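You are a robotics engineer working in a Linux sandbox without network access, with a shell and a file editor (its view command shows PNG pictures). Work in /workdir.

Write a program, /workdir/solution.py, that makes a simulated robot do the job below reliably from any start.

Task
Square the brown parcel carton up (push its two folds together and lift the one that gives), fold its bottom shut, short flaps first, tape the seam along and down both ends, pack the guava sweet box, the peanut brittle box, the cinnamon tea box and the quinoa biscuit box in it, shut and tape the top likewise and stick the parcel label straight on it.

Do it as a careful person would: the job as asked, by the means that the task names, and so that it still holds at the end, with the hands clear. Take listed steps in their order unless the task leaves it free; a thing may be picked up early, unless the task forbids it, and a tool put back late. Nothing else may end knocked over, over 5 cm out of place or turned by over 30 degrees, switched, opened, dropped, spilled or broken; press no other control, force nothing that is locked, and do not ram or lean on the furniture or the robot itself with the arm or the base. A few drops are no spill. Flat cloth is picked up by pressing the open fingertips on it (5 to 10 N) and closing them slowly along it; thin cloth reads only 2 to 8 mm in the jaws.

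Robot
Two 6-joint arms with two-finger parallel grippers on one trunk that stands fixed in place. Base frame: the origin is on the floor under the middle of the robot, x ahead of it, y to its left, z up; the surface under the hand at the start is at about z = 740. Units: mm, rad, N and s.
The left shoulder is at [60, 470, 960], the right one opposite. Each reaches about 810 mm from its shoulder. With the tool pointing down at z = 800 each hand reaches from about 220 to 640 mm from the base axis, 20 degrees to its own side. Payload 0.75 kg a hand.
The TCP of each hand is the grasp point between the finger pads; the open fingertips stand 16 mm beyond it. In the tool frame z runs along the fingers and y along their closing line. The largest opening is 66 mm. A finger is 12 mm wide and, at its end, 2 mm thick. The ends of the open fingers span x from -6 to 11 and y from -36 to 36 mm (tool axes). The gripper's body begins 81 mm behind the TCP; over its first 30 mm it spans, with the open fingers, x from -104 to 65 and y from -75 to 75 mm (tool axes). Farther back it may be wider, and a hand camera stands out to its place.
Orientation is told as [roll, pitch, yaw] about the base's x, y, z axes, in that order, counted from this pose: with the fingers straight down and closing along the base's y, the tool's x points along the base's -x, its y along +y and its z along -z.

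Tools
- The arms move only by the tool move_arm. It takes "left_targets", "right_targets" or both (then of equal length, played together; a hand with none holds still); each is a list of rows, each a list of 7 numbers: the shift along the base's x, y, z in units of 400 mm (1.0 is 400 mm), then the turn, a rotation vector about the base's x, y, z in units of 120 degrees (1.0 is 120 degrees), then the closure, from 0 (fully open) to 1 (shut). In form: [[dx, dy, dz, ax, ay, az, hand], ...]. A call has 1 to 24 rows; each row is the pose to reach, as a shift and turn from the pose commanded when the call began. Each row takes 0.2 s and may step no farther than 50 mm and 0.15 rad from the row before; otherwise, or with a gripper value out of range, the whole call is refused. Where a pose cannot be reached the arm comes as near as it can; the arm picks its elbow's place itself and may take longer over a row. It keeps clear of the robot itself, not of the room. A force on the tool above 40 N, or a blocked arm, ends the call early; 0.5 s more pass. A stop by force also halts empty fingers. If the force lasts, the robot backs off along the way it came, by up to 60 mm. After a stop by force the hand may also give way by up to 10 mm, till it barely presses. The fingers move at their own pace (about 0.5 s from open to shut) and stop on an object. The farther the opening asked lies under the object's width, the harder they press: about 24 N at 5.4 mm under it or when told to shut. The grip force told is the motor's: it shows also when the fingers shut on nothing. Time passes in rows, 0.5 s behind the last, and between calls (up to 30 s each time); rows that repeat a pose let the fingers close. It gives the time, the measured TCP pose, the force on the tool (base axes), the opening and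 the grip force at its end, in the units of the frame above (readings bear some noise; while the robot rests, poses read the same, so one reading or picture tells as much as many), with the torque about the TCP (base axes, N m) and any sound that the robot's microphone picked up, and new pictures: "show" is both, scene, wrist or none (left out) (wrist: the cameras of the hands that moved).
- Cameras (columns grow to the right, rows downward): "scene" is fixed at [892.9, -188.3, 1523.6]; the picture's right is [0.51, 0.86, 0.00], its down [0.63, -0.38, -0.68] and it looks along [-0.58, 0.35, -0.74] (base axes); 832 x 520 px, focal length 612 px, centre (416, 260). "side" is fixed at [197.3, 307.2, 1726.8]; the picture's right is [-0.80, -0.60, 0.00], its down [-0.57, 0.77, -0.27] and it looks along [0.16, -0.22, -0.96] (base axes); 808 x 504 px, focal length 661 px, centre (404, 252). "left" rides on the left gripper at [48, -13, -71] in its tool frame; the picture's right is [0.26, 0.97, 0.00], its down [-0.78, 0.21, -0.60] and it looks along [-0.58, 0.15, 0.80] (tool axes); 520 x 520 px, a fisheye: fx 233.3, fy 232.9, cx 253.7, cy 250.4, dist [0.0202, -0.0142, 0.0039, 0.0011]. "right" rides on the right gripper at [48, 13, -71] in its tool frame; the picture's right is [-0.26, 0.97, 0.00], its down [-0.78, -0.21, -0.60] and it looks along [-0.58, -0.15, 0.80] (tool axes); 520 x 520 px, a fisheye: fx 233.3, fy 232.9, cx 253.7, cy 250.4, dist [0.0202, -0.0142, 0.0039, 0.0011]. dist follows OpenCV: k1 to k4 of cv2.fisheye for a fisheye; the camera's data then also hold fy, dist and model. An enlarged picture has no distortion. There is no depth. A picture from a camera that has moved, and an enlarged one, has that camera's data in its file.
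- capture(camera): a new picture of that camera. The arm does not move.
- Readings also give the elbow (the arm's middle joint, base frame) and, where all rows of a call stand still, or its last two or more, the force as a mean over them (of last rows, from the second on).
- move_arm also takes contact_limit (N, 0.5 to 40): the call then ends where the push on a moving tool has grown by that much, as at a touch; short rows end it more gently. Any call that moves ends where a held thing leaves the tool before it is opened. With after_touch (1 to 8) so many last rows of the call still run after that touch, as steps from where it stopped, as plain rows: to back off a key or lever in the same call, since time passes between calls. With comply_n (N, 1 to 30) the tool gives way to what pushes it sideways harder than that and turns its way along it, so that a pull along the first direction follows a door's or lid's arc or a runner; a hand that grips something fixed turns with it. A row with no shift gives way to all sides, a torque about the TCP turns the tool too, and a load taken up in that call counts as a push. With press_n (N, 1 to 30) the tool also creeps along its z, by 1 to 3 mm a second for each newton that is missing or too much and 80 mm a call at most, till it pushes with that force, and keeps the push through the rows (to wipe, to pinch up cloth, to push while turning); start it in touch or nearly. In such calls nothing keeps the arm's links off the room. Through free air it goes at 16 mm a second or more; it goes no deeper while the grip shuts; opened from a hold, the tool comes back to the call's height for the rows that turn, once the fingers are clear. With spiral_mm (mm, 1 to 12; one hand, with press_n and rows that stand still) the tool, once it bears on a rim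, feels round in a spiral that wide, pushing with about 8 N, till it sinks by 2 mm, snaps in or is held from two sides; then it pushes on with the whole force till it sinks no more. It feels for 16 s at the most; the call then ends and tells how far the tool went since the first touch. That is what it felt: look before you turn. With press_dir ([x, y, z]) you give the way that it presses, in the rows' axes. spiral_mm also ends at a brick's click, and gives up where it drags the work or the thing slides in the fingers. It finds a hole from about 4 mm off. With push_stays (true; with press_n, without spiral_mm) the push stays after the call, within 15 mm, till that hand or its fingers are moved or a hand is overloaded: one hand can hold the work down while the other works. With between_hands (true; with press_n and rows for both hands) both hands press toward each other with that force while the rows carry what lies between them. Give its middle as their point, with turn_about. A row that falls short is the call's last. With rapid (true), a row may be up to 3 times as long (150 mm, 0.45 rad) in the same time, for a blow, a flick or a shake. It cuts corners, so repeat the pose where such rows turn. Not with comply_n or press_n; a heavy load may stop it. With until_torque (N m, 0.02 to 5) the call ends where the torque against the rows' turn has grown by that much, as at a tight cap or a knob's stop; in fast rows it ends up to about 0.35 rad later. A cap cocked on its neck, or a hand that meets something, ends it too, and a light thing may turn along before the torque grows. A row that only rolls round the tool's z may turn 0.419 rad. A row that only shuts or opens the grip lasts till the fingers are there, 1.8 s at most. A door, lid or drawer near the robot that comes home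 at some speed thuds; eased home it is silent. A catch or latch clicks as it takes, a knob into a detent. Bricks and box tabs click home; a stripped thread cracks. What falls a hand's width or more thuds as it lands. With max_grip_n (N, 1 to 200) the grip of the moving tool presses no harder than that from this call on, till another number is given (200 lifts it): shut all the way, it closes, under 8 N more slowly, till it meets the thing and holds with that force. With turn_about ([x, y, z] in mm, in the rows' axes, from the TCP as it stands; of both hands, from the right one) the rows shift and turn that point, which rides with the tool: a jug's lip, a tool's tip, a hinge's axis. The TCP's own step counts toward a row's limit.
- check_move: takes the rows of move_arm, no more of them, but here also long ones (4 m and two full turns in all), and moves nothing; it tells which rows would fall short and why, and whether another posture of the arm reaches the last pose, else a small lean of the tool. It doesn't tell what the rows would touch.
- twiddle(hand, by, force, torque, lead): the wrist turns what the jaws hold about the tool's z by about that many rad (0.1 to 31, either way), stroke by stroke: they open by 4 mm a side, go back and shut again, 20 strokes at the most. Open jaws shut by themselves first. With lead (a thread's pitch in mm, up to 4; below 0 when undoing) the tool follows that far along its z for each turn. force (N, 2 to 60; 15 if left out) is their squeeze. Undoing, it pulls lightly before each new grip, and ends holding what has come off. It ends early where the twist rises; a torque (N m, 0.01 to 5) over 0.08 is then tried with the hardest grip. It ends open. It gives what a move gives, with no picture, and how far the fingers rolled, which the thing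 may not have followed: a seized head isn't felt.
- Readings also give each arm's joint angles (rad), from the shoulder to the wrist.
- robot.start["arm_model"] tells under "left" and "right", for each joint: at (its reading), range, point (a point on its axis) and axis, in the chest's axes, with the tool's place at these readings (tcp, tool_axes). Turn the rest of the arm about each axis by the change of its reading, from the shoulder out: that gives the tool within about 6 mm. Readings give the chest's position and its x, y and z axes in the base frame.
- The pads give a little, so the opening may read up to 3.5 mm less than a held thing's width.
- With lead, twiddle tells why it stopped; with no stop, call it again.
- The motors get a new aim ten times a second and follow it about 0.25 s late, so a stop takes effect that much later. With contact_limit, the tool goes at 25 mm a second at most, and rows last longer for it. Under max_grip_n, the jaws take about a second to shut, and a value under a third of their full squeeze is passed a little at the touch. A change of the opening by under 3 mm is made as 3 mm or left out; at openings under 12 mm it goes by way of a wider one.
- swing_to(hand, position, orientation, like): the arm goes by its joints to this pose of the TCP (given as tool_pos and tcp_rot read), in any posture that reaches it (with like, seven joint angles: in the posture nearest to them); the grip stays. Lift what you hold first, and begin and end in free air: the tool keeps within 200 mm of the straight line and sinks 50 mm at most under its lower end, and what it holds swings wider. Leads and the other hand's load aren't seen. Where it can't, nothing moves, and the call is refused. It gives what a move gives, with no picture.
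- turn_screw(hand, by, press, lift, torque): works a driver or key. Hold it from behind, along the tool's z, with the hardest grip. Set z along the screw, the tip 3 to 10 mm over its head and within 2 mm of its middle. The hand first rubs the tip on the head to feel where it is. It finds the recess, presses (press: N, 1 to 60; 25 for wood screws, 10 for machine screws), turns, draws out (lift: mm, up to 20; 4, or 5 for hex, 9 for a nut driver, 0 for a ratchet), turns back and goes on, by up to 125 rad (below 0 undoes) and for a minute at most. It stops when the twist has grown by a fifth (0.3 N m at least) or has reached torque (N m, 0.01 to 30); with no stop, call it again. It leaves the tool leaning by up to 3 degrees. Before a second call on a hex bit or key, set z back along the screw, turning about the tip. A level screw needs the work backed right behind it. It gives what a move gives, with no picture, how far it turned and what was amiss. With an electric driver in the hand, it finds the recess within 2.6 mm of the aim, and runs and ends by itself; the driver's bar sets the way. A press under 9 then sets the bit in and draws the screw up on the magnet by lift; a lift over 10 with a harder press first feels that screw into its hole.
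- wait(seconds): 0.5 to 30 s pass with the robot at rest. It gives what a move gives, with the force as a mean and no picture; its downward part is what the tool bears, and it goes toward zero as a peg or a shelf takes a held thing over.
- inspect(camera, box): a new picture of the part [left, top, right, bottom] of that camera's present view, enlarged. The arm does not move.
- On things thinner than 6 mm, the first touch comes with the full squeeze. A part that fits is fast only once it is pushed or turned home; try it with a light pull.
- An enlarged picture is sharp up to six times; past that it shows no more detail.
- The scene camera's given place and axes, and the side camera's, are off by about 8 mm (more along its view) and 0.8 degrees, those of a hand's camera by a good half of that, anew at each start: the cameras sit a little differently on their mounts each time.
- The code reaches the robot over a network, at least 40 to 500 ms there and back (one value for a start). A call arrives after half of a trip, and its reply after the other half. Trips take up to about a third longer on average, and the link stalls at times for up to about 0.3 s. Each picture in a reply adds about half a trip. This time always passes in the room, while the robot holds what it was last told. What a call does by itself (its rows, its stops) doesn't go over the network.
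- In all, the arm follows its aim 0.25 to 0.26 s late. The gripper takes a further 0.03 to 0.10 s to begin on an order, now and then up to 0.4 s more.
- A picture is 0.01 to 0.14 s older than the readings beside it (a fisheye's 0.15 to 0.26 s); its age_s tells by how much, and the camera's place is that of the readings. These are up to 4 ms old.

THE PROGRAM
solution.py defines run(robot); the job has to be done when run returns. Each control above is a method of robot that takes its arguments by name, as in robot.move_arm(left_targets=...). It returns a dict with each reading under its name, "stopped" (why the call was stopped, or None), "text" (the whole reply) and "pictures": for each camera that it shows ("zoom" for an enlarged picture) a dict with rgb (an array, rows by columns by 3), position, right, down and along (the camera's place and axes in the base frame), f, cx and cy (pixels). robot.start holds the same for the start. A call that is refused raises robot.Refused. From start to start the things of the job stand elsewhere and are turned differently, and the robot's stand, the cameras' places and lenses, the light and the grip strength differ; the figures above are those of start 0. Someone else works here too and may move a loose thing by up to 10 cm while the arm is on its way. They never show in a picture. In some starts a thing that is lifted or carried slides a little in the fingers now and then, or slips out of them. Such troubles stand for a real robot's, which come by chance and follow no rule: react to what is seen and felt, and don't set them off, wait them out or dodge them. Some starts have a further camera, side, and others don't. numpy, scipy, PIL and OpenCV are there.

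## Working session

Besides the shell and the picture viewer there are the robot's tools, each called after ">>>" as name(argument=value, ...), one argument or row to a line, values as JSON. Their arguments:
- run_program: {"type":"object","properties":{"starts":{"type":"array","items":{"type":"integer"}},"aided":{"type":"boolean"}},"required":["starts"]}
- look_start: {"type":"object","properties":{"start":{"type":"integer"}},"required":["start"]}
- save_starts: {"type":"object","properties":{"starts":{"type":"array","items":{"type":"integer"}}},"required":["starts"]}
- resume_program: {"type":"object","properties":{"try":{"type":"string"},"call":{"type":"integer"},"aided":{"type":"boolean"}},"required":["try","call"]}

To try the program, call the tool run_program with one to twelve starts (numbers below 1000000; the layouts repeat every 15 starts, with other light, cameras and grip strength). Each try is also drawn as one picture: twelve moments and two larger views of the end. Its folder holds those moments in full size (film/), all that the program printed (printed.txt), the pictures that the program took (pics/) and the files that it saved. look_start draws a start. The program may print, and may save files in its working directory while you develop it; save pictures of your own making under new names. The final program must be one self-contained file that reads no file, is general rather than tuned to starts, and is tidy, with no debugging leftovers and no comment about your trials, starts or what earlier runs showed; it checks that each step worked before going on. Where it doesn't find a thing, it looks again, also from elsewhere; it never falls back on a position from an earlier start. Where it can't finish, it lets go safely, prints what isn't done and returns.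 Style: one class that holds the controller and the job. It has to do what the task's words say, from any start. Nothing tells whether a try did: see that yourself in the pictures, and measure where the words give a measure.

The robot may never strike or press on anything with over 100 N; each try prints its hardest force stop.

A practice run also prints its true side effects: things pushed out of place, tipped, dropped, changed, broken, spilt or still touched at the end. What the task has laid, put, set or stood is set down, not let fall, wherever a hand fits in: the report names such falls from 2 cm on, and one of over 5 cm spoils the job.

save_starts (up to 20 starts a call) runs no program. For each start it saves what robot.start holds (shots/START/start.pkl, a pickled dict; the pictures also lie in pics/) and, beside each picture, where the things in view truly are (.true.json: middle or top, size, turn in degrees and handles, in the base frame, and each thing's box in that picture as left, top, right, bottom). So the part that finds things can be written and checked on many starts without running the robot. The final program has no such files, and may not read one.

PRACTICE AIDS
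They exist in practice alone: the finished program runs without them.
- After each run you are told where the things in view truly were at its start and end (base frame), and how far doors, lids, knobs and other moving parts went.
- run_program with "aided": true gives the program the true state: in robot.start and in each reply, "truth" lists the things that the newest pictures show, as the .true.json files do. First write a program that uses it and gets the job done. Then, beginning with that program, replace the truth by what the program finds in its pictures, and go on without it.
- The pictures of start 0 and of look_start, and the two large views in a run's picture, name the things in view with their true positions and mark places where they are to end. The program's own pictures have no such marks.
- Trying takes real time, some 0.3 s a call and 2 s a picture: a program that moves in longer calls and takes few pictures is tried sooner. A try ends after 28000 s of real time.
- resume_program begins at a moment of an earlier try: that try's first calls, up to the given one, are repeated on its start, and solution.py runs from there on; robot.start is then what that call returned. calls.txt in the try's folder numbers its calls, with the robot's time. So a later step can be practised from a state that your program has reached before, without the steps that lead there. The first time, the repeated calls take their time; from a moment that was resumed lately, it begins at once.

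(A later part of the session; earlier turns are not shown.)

View /workdir/v/m.png

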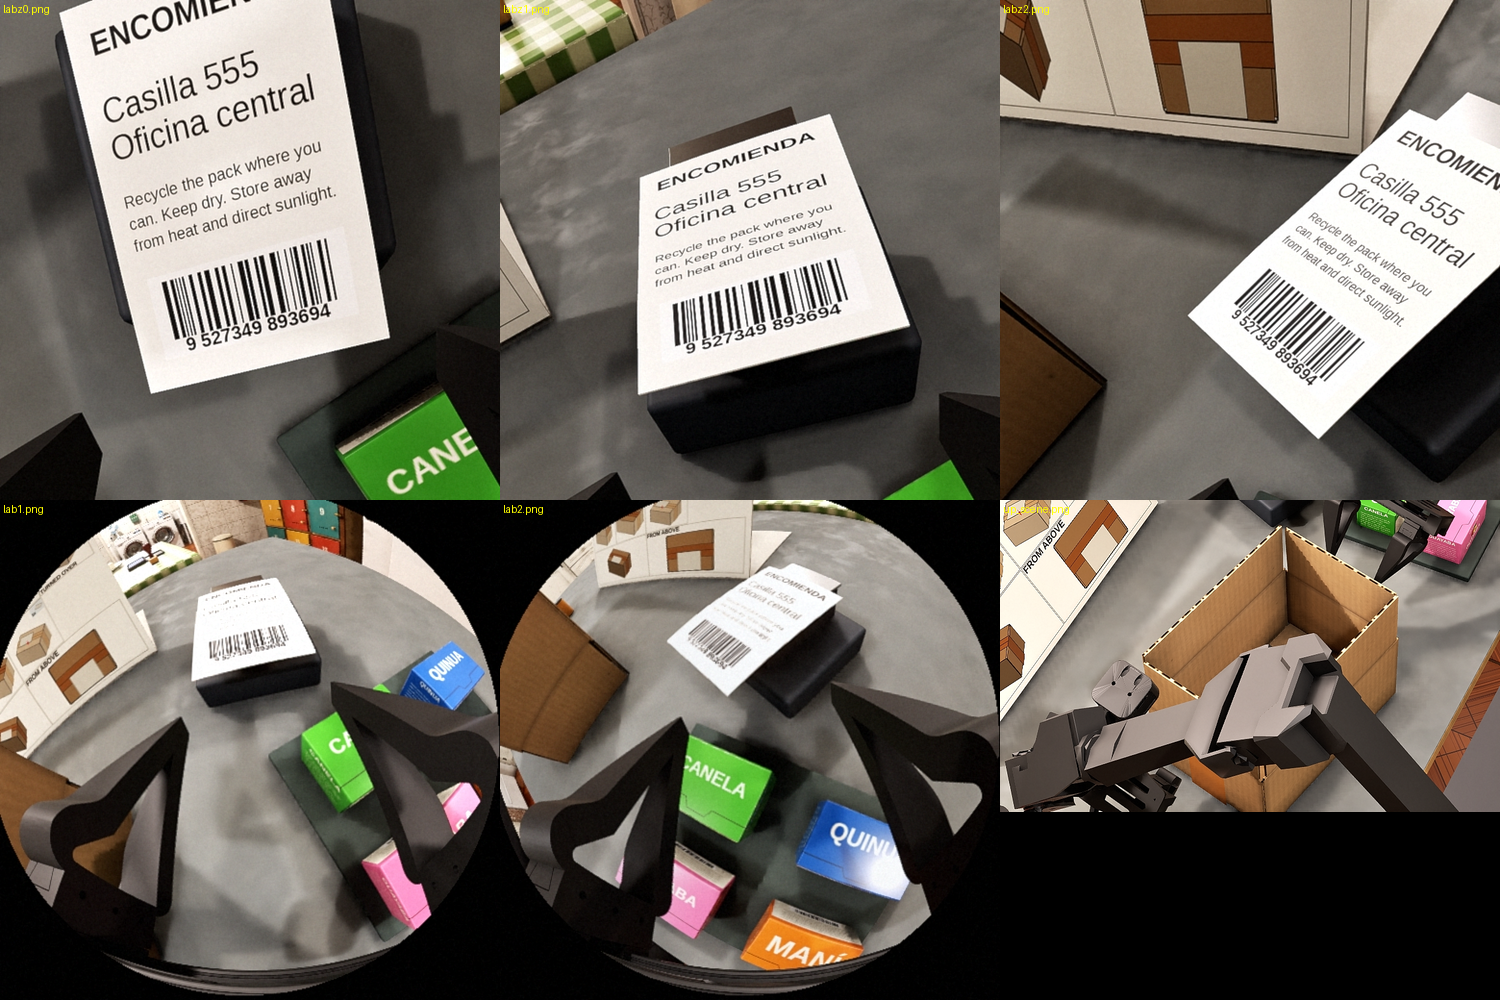

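```bash
cd /workdir; ls; wc -l src/*.py dv.py
```

```text
__pycache__
ba.py
build.py
cal.pkl
dev.py
dry.py
dv.py
fitK.py
fitk.py
fitk2.py
fitm.py
getcal.py
job.py
kin.py
lay.py
mont.py
pics
rect.py
runs
shots
solution.py
src
start0
t1.py
t2.py
t3.py
t4.py
topmap.py
v
  196 src/00_head.py
  326 src/10_control.py
   25 src/20_survey.py
  182 dv.py
  729 total
```

```bash
cd /workdir; cat src/00_head.py
```

```text
"""Square, tape, pack, close and label a parcel carton with two arms.

Lengths are mm, forces N and angles rad unless a name or a docstring says degrees.
A pose is a pair (position, rotation matrix) in the base frame.
"""
from collections import namedtuple

import cv2
import numpy as np
from scipy import ndimage
from scipy.optimize import least_squares
from scipy.spatial.transform import Rotation

HANDS = ("left", "right")
X, Y, Z = np.eye(3)
DOWN = np.diag([-1.0, 1.0, -1.0])
TABLE = 740.0

# Arm: link lengths, joint ranges and the stiffness of the joint servos (N mm / rad).
UPPER_ARM = np.array([59.55, 0.0, 300.0])
UPPER_LENGTH = float(np.linalg.norm(UPPER_ARM))
STRAIGHT = float(np.arctan2(UPPER_ARM[0], UPPER_ARM[2]))
FOREARM, HAND_LENGTH, FINGERTIP = 300.0, 199.8, 16.0
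JOINT_RANGE = np.array([[-3.05, 3.05], [-1.81, 1.22], [0.04, 3.10],
                        [-3.05, 3.05], [-1.83, 2.19], [-3.05, 3.05]])
STIFFNESS = np.array([86.0, 330.0, 220.0, 48.0, 105.0, 30.0]) * 1e3
OPEN, SHUT = 0.0, 1.0
TIP = np.array([3.0, 0.0, FINGERTIP])
# Balls that enclose a finger (beside its pad) and the rest of the hand: x, y, z in the tool frame, radius.
FINGER_BALLS = np.array([[3, 1, 12, 4], [2, 7, -8, 10], [1, 14, -33, 16], [0, 18, -56, 22]], float)
HAND_BALLS = np.array([[0, y, -86, 18] for y in (-54, -27, 0, 27, 54)]
                      + [[0, 0, -115, 38], [0, 0, -155, 34], [0, 0, -200, 34], [50, 0, -75, 18],
                         [-45, 0, -125, 20], [-82, 0, -125, 32]], float)

Step = namedtuple("Step", "p R grip push joints", defaults=(None,) * 5)
Step.__doc__ = """A waypoint of one hand. None keeps the last value; push is the force that the hand is
to exert there; with joints (True or a posture) the way there is straight in joint space."""

Box = namedtuple("Box", "centre axes half")


class Trouble(Exception):
    """A step of the job has not worked and cannot be repeated."""


def vec(*values):
    return np.array(values, float)


def unit(v):
    v = np.asarray(v, float)
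    return v / np.linalg.norm(v, axis=-1, keepdims=True)


def turn(axis, degrees):
    return Rotation.from_rotvec(unit(axis) * np.radians(degrees)).as_matrix()


def rotvec(R):
    return Rotation.from_matrix(R).as_rotvec()


def from_rotvec(v):
    return Rotation.from_rotvec(v).as_matrix()


def heading(degrees):
    return vec(np.cos(np.radians(degrees)), np.sin(np.radians(degrees)), 0.0)


def bearing(v):
    return float(np.degrees(np.arctan2(v[1], v[0])))


def wrap(degrees, period=360.0):
    return (degrees + period / 2) % period - period / 2


def leaning(toward, degrees):
    """The direction that leans from straight down toward a level direction."""
    return unit(toward) * np.sin(np.radians(degrees)) - Z * np.cos(np.radians(degrees))


def tool_axes(z, x=None, y=None):
    """The tool orientation with the fingers along z and its x or y as near as can be to the one given."""
    z = unit(z)
    if x is not None:
        x = unit(x - z * (z @ x))
        return np.stack([x, np.cross(z, x), z], 1)
    y = unit(y - z * (z @ y))
    return np.stack([np.cross(y, z), y, z], 1)


def about(axis, angle):
    c, s = np.cos(angle), np.sin(angle)
    R = np.eye(3)
    i, j = (axis + 1) % 3, (axis + 2) % 3
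    R[i, i], R[i, j], R[j, i], R[j, j] = c, -s, s, c
    return R


def side_of(hand):
    return -1.0 if hand == "left" else 1.0


def shoulder(hand):
    return vec(60.0, -470.0 * side_of(hand), 960.0)


def arm_chain(hand, q):
    """Points on and directions of the six joint axes, and the tool's pose."""
    s = side_of(hand)
    waist = about(2, s * q[0])
    elbow = shoulder(hand) + waist @ about(1, q[1]) @ UPPER_ARM
    fore = waist @ about(1, q[1] + q[2] - np.pi / 2)
    wrist = elbow + FOREARM * fore[:, 0]
    rolled = fore @ about(0, s * q[3])
    last = rolled @ about(1, q[4]) @ about(0, s * q[5])
    points = np.array([shoulder(hand), shoulder(hand), elbow, wrist, wrist, wrist])
    axes = np.array([s * Z, waist[:, 1], waist[:, 1], s * fore[:, 0], rolled[:, 1], s * last[:, 0]])
    return points, axes, wrist + HAND_LENGTH * last[:, 0], last @ about(1, np.pi / 2)


def forward(hand, q):
    return arm_chain(hand, q)[2:]


def jacobian(hand, q):
    points, axes, p, _ = arm_chain(hand, q)
    return np.vstack([np.cross(axes, p - points).T, axes.T])


def inverse(hand, p, R, near=None):
    """Elbow-up joint angles for a pose (nearest to a posture, else with the least forearm roll)."""
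    s = side_of(hand)
    w = p - HAND_LENGTH * R[:, 2] - shoulder(hand)
    upper, reach = UPPER_LENGTH, np.linalg.norm(w)
    if not 60 < reach < upper + FOREARM - 0.2:
        return None
    waist = np.arctan2(w[1], w[0])
    lift = (np.arctan2(np.hypot(w[0], w[1]), w[2]) - STRAIGHT
            - np.arccos((upper ** 2 + reach ** 2 - FOREARM ** 2) / (2 * upper * reach)))
    bend = np.pi + STRAIGHT - np.arccos((upper ** 2 + FOREARM ** 2 - reach ** 2) / (2 * upper * FOREARM))
    M = (about(2, waist) @ about(1, lift + bend - np.pi / 2)).T @ R @ about(1, -np.pi / 2)
    postures = []
    for f in (1, -1):
        q = vec(s * waist, lift, bend, s * np.arctan2(f * M[1, 0], -f * M[2, 0]),
                f * np.arccos(np.clip(M[0, 0], -1, 1)), s * np.arctan2(f * M[0, 1], f * M[0, 2]))
        if near is not None:
            q[[3, 5]] += 2 * np.pi * np.round((near - q)[[3, 5]] / (2 * np.pi))
        postures.append(q)
    return min(postures, key=lambda q: abs(q[3]) if near is None else np.abs(q - near).sum())


def within_range(q, margin=0.0):
    return q is not None and bool(np.all(q > JOINT_RANGE[:, 0] + margin) and np.all(q < JOINT_RANGE[:, 1] - margin))


def reaching(point, R, spot=TIP, **more):
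    """The waypoint that brings a spot of the tool frame, the fingertips unless told, to a point."""
    return Step(point - R @ spot, R, **more)


def level_box(centre, yaw, size):
    return Box(np.asarray(centre, float), turn(Z, yaw), np.asarray(size, float) / 2)


def box_distance(box, points):
    d = np.abs((points - box.centre) @ box.axes) - box.half
    return np.linalg.norm(np.maximum(d, 0), axis=-1) + np.minimum(d.max(-1), 0)


def project(view, points):
    """Pixel coordinates (pixel middles at whole numbers) of points in a view."""
    d = (np.asarray(points, float) - view["p"]) @ view["R"]
    if view["dist"] is None:
        scale = 1 / np.maximum(d[..., 2], 1e-6)
    else:
        r = np.hypot(d[..., 0], d[..., 1]) + 1e-9
        angle = np.arctan2(r, d[..., 2])
        scale = angle * np.polyval([*view["dist"][::-1], 1.0], np.minimum(angle, 1.7) ** 2) / r
    return view["centre"] + view["focal"] * d[..., :2] * scale[..., None]


def camera_rays(view, pixels):
    """Unit rays through pixels, in the camera's own axes."""
    m = (np.asarray(pixels, float) - view["centre"]) / view["focal"]
    if view["dist"] is None:
        return unit(np.concatenate([m, np.ones_like(m[..., :1])], -1))
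    r = np.linalg.norm(m, axis=-1, keepdims=True) + 1e-9
    angle = r
    for _ in range(8):
        angle = r / np.polyval([*view["dist"][::-1], 1.0], angle ** 2)
    return np.concatenate([np.sin(angle) * m / r, np.cos(angle)], -1)
```

```bash
cd /workdir; cat src/10_control.py
```

```text
class ParcelPacker:
    def __init__(self, robot):
        self.robot = robot
        self.reading = robot.start
        self.zero = {h: np.zeros(6) for h in HANDS}
        self.mount = {h: np.zeros(6) for h in HANDS}
        self.grip = {h: OPEN for h in HANDS}
        self.push = {h: np.zeros(3) for h in HANDS}
        self.slack = {h: np.zeros(6) for h in HANDS}
        self.trim = {h: np.zeros(6) for h in HANDS}
        self.aim = {h: self.joints(h) for h in HANDS}
        self.command = {h: self.read_pose(h) for h in HANDS}
        self.synced = {h: False for h in HANDS}
        self.load = {h: np.zeros((0, 4)) for h in HANDS}
        self.things = {"table": level_box((800, 0, TABLE - 200), 0, (1200, 3000, 400)),
                       "stand": level_box((-30, 0, 733), 0, (420, 1200, 200)),
                       "background": level_box((925, 250, 900), 0, (600, 500, 450))}

    # ------------------------------------------------------------------ readings

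    def call(self, name, **arguments):
        reply = getattr(self.robot, name)(**arguments)
        if "left_tool_pos" in reply:
            self.reading = reply
        return reply

    def read_pose(self, hand):
        angles = self.reading[hand + "_tcp_rot"]
        return vec(*self.reading[hand + "_tool_pos"]), Rotation.from_euler("xyz", angles).as_matrix() @ DOWN

    def read_joints(self, hand):
        q = vec(*self.reading[hand + "_joint angles"])[[0, 1, 3, 4, 5, 6]]
        for _ in range(2):
            p, R = forward(hand, q)
            told_p, told_R = self.read_pose(hand)
            J = jacobian(hand, q) * vec(1, 1, 1, 200, 200, 200)[:, None]
            gap = np.r_[told_p - p, 200 * rotvec(told_R @ R.T)]
            q = q + np.linalg.solve(J.T @ J + 400 * np.eye(6), J.T @ gap)
        return q

    def joints(self, hand):
        return self.read_joints(hand) + self.zero[hand]

    def pose(self, hand):
        """Where the tool truly is."""
        return forward(hand, self.joints(hand))

    def aimed(self, hand):
        """Where the tool was last sent."""
        return forward(hand, self.aim[hand])

    def force(self, hand):
        return vec(*self.reading[hand + "_wrist_force"])

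    def width(self, hand):
        return self.reading[hand + "_grip_width"]

    # ------------------------------------------------------------------ motion

    def motor_aim(self, hand, q, slack, push):
        """The motor angles that bring the joints to q against sag, friction and a force on the tool."""
        points = arm_chain(hand, q)[0]
        reach = np.hypot(*(points[3] - points[0])[:2])
        friction = vec(0.002, 0.003 + 2.5e-5 * reach, 0.008, 0.003, 0.005, 0.003)
        sag = vec(0.0, friction[1], 0.009, 0.0, 0.0, 0.0)
        give = jacobian(hand, q)[:3].T @ push / STIFFNESS
        return q - self.zero[hand] - sag + friction * slack + give + self.trim[hand]

    def trace(self, hand, q, step, fractions):
        """The postures at some fractions of the way from q to a waypoint; None if one is out of reach."""
        p0, R0 = forward(hand, q)
        p1 = p0 if step.p is None else step.p
        R1 = R0 if step.R is None else step.R
        if step.joints is not None:
            goal = inverse(hand, p1, R1) if step.joints is True else step.joints
            return [q + (goal - q) * f for f in fractions] if within_range(goal) else None
        spin, way = rotvec(R1 @ R0.T), []
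        for f in fractions:
            q = inverse(hand, p0 + (p1 - p0) * f, from_rotvec(spin * f) @ R0, q)
            if not within_range(q):
                return None
            way.append(q)
        return way

    def plan(self, paths, pace, spin):
        """Cuts the waypoints of one or both hands into rows of (posture, grip, push)."""
        rows = {h: [(self.aim[h], self.grip[h], self.push[h])] for h in paths}
        for i in range(max(map(len, paths.values()))):
            steps = {h: path[i] if i < len(path) else Step() for h, path in paths.items()}
            count = 1
            for h, step in steps.items():
                q, _, push = rows[h][-1]
                way = self.trace(h, q, step, np.linspace(0, 1, 9))
                if way is None:
                    raise Trouble(f"the {h} hand cannot reach {np.round(step.p if step.p is not None else 0)}")
                for a, b in zip(way, way[1:]):
                    (pa, Ra), (pb, Rb) = forward(h, a), forward(h, b)
                    count = max(count, 8 * np.linalg.norm(pb - pa) / pace, 8 * np.abs(b - a).max() / 0.25,
                                8 * np.linalg.norm(rotvec(Rb @ Ra.T)) / spin)
                if step.push is not None:
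                    count = max(count, np.linalg.norm(step.push - push) / 4)
            fractions = np.linspace(0, 1, int(np.ceil(count - 1e-3)) + 1)[1:]
            for h, step in steps.items():
                q, grip, push = rows[h][-1]
                way = self.trace(h, q, step, fractions)
                if way is None:
                    raise Trouble(f"the {h} hand cannot follow its way")
                end = push if step.push is None else step.push
                rows[h] += [(q, grip if step.grip is None else step.grip, push + (end - push) * f)
                            for q, f in zip(way, fractions)]
        return {h: r[1:] for h, r in rows.items()}

    def move(self, left=None, right=None, pace=30.0, spin=0.11, dwell=0, **options):
        """Moves along waypoints at pace mm and spin rad a row. Tells whether the end was reached."""
        paths = {h: [p] if isinstance(p, Step) else list(p) for h, p in zip(HANDS, (left, right)) if p is not None}
        rows = self.plan(paths, pace, spin)
        rows = {h: r + r[-1:] * dwell for h, r in rows.items()}
        total = len(next(iter(rows.values())))
        size = int(np.ceil(total / np.ceil(total / 22)))
        return all(self.play({h: r[i:i + size] for h, r in rows.items()}, options) for i in range(0, total, size))

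    def play(self, rows, options):
        targets, ends = {}, {}
        for h, path in rows.items():
            (p0, R0), q0, slack = self.command[h], self.aim[h], self.slack[h]
            last_p, last_R = p0, R0
            targets[h + "_targets"] = []
            for q, grip, push in path:
                slack, q0 = np.clip(slack + (q - q0) / 0.003, -1, 1), q
                p, R = forward(h, self.motor_aim(h, q, slack, push))
                shift, spin = p - last_p, rotvec(R @ last_R.T)
                last_p = last_p + shift * min(1.0, 49 / (np.linalg.norm(shift) + 1e-9))
                last_R = from_rotvec(spin * min(1.0, 0.147 / (np.linalg.norm(spin) + 1e-9))) @ last_R
                targets[h + "_targets"].append(
                    [*map(float, (last_p - p0) / 400), *map(float, rotvec(last_R @ R0.T) / np.radians(120)), float(grip)])
            ends[h] = (last_p, last_R), slack
        reply = self.call("move_arm", **targets, **options)
        reached = not reply["stopped"] and "out of reach" not in reply["text"]
        for h, path in rows.items():
            self.aim[h], self.grip[h], self.push[h] = path[-1]
            self.command[h], self.slack[h] = ends[h]
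            if not reached:
                self.aim[h], self.push[h] = self.joints(h), np.zeros(3)
                self.command[h], self.synced[h] = self.read_pose(h), False
        return reached

    def sync(self, hand):
        """In free air: makes the robot's commanded pose known exactly."""
        if self.synced[hand]:
            return
        q = self.motor_aim(hand, self.aim[hand], self.slack[hand], np.zeros(3))
        p, R = forward(hand, q)
        try:
            self.call("swing_to", hand=hand, position=p.tolist(), like=np.insert(q, 2, 0.0).tolist(),
                      orientation=Rotation.from_matrix(R @ DOWN).as_euler("xyz").tolist())
        except self.robot.Refused:
            return
        self.command[hand], self.synced[hand] = (p, R), True

    # ------------------------------------------------------------------ clearance

    def balls(self, hand, q, grip, fingers=True):
        """Balls (x, y, z, radius) that enclose an arm and what it holds."""
        points, _, p, R = arm_chain(hand, q)
        finger = FINGER_BALLS[0 if fingers else 2:] + vec(0, 33 * (1 - grip), 0, 0)
        tool = np.vstack([finger, finger * vec(1, -1, 1, 1), HAND_BALLS, self.load[hand]])
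        links = [[*(a + (b - a) * f), 34] for a, b in (points[1:3], points[2:4]) for f in (0.4, 0.6, 0.8, 1.0)]
        return np.vstack([np.c_[p + tool[:, :3] @ R.T, tool[:, 3]], links])

    def clearance(self, hand, q, grip=None, skip=(), fingers=True):
        """How near an arm in a posture comes to the other arm or a known thing, and to which."""
        mine = self.balls(hand, q, self.grip[hand] if grip is None else grip, fingers)
        gaps = {name: (box_distance(box, mine[:, :3]) - mine[:, 3]).min()
                for name, box in self.things.items() if name not in skip}
        other = HANDS[hand == "left"]
        if other not in skip:
            its = self.balls(other, self.aim[other], self.grip[other])
            gaps[other] = (np.linalg.norm(mine[:, None, :3] - its[:, :3], axis=2) - mine[:, 3:] - its[:, 3]).min()
        return min((gap, name) for name, gap in gaps.items())

    def postures(self, hand, steps, samples=3):
        """For each posture of the wrist in which some waypoints can be followed, the postures on the way."""
        plain = inverse(hand, steps[0].p, steps[0].R)
        if plain is None:
            return
        flipped = np.r_[plain[:3], wrap(plain[3] + np.pi, 2 * np.pi), -plain[4], wrap(plain[5] + np.pi, 2 * np.pi)]
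        for start in filter(within_range, (plain, flipped)):
            way = [start]
            for step in steps[1:]:
                more = self.trace(hand, way[-1], step, np.linspace(0, 1, samples + 1)[1:])
                if more is None:
                    break
                way += more
            else:
                yield np.array(way)

    def ease(self, hand, steps):
        """How far (in mm, more or less) a way stays from the arm's limits, and its postures."""
        best = -np.inf, None
        for way in self.postures(hand, steps):
            limits = np.minimum(way - JOINT_RANGE[:, 0], JOINT_RANGE[:, 1] - way).min()
            stretch = (UPPER_LENGTH + FOREARM) * (1 - np.sin((way[:, 2].min() - STRAIGHT) / 2 + np.pi / 2))
            margin = min(150 * limits, stretch, 150 * (np.abs(way[:, 4]).min() - 0.1), 40.0)
            best = max(best, (margin - np.abs(way[:, 3]).max(), way), key=lambda pair: pair[0])
        return best

    def choose(self, hand, paths, skip=(), grip=None, enough=15.0):
        """Of some lists of waypoints, the one with most room; of those with enough, the first."""
        best = -np.inf, None
        for steps in paths:
            score, way = self.ease(hand, steps)
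            if score > best[0]:
                score = min(score, *(self.clearance(hand, q, grip, skip, False)[0] for q in way[::2]))
                best = max(best, (score, steps), key=lambda pair: pair[0])
            if best[0] >= enough:
                break
        if best[0] < -3:
            raise Trouble(f"the {hand} hand has no room for its next move")
        return best[1]

    def route(self, hand, step, skip=(), then=()):
        """Waypoints of a short way through free air to a pose from which further ones can be followed."""
        start = self.aim[hand]
        way = self.ease(hand, [step, *then])[1]
        if way is None:
            raise Trouble(f"the {hand} hand cannot reach {np.round(step.p)}")
        goal = way[0]
        grip = min(self.grip[hand], self.grip[hand] if step.grip is None else step.grip)

        def raised(q):
            p, R = forward(hand, q)
            inward = unit((shoulder(hand) - p) * vec(1, 1, 0))
            found = (inverse(hand, p + up * Z + back * inward, R, q)
                     for up, back in ((50, 0), (110, 0), (180, 0), (260, 0), (110, 70), (200, 120)))
            return [q] + [v for v in found if within_range(v)]

        known = {}

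        def room(a, b):
            key = a.tobytes() + b.tobytes()
            if key not in known:
                count = 2 + int(np.abs(b - a).max() / 0.06)
                known[key] = min(self.clearance(hand, a + (b - a) * f, grip, skip)[0] for f in np.linspace(0, 1, count))
            return known[key]

        wanted = min(25.0, room(start, start) - 1, room(goal, goal) - 1)
        home = inverse(hand, vec(300, -400 * side_of(hand), 1150), DOWN)
        ways = [[start, a, *via, b, goal] for a in raised(start) for b in raised(goal) for via in ([], [home])]
        ways.sort(key=lambda way: sum(np.abs(b - a)[:5].max() for a, b in zip(way, way[1:])))
        for way in ways:
            if all(room(a, b) >= (wanted if i in (0, len(way) - 2) or a is start or b is goal else 20)
                   for i, (a, b) in enumerate(zip(way, way[1:]))):
                return [Step(grip=step.grip, joints=b) for a, b in zip(way, way[1:]) if b is not a]
        raise Trouble(f"the {hand} hand finds no free way to {np.round(step.p)}")

    def travel(self, hand, step, skip=(), then=(), **options):
        """Goes through free air to a pose."""
        self.sync(hand)
        return self.move(**{hand: self.route(hand, step, skip, then)}, **options)

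    # ------------------------------------------------------------------ cameras

    def look(self, hand):
        """A picture of a hand's camera, placed where that camera truly is."""
        picture = self.call("capture", camera=hand)["pictures"][hand]
        p, R = self.read_pose(hand)
        u, _, vt = np.linalg.svd(np.stack([picture[k] for k in ("right", "down", "along")], 1))
        view = dict(hand=hand, rgb=picture["rgb"], q=self.read_joints(hand),
                    on_tool=(R.T @ (picture["position"] - p), R.T @ u @ vt),
                    focal=vec(picture["f"], picture["fy"]), centre=vec(picture["cx"], picture["cy"]) - 0.5,
                    dist=list(picture["dist"]))
        return self.place(view)

    def place(self, view):
        p, R = forward(view["hand"], view["q"] + self.zero[view["hand"]])
        mount = self.mount[view["hand"]]
        view["tool"] = p, R
        view["p"] = p + R @ (view["on_tool"][0] + mount[:3])
        view["R"] = R @ from_rotvec(mount[3:]) @ view["on_tool"][1]
        return view

    def calibrate(self, views):
        """Fits the joints' zero points and the cameras' mounts to the features that the views share."""
        sift, found = cv2.SIFT_create(1800, contrastThreshold=0.02), []
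        for view in views:
            grey = cv2.resize(cv2.cvtColor(view["rgb"], cv2.COLOR_RGB2GRAY), None, fx=2, fy=2,
                              interpolation=cv2.INTER_CUBIC)
            keys, marks = sift.detectAndCompute(grey, None)
            pixels = (np.array([k.pt for k in keys]) - 0.75) / 2
            found.append((pixels, camera_rays(view, pixels), np.sqrt(marks / marks.sum(1, keepdims=True))))
        first, second, rays_a, rays_b = [], [], [], []
        for i, (pixels, rays, marks) in enumerate(found):
            for j, (pixels_j, rays_j, marks_j) in enumerate(found[:i]):
                if np.linalg.norm(views[i]["p"] - views[j]["p"]) < 25:
                    continue
                likeness = marks @ marks_j.T
                best = likeness.argmax(1)
                gaps = np.sqrt(np.maximum(2 - 2 * np.partition(likeness, -2, axis=1)[:, -2:], 1e-6))
                good = np.flatnonzero((gaps[:, 1] < 0.75 * gaps[:, 0])
                                      & (likeness.argmax(0)[best] == np.arange(len(best)))
                                      & (np.linalg.norm(pixels - pixels_j[best], axis=1) > 4))
                first += [i] * len(good)
                second += [j] * len(good)
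                rays_a.append(rays[good])
                rays_b.append(rays_j[best[good]])
        rays_a, rays_b, first, second = np.vstack(rays_a), np.vstack(rays_b), np.array(first), np.array(second)
        spread = np.tile(np.r_[np.radians([0.4, 0.4, 0.4, 2, 2, 2]), 3, 3, 3, np.radians([0.4, 0.4, 0.4])], 2)

        def misfit(x):
            for h, part in zip(HANDS, (x * spread).reshape(2, 12)):
                self.zero[h], self.mount[h] = part[:6], part[6:]
            places, axes = (np.array([self.place(v)[k] for v in views]) for k in "pR")
            a = np.einsum("nij,nj->ni", axes[first], rays_a)
            b = np.einsum("nij,nj->ni", axes[second], rays_b)
            base = unit(places[second] - places[first])
            na, nb = np.cross(base, a), np.cross(base, b)
            return (na * b).sum(1) / np.sqrt((na ** 2).sum(1) + (nb ** 2).sum(1) + 1e-4)

        x = np.zeros(24)
        for scale in (0.06, 0.04, 0.03, 0.02, 0.015, 0.01, 0.007, 0.005, 0.003, 0.002, 0.002, 0.002, 0.002):
            r = misfit(x)
            J = np.stack([(misfit(x + 1e-3 * e) - r) / 1e-3 for e in np.eye(24)], 1)
            weight = 0.3 / (1 + (r / scale) ** 2) ** 2 / scale ** 2
            x = x - np.linalg.solve(J.T @ (J * weight[:, None]) + np.eye(24), J.T @ (weight * r) + x)
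        return int((np.abs(misfit(x)) < 0.003).sum())
```

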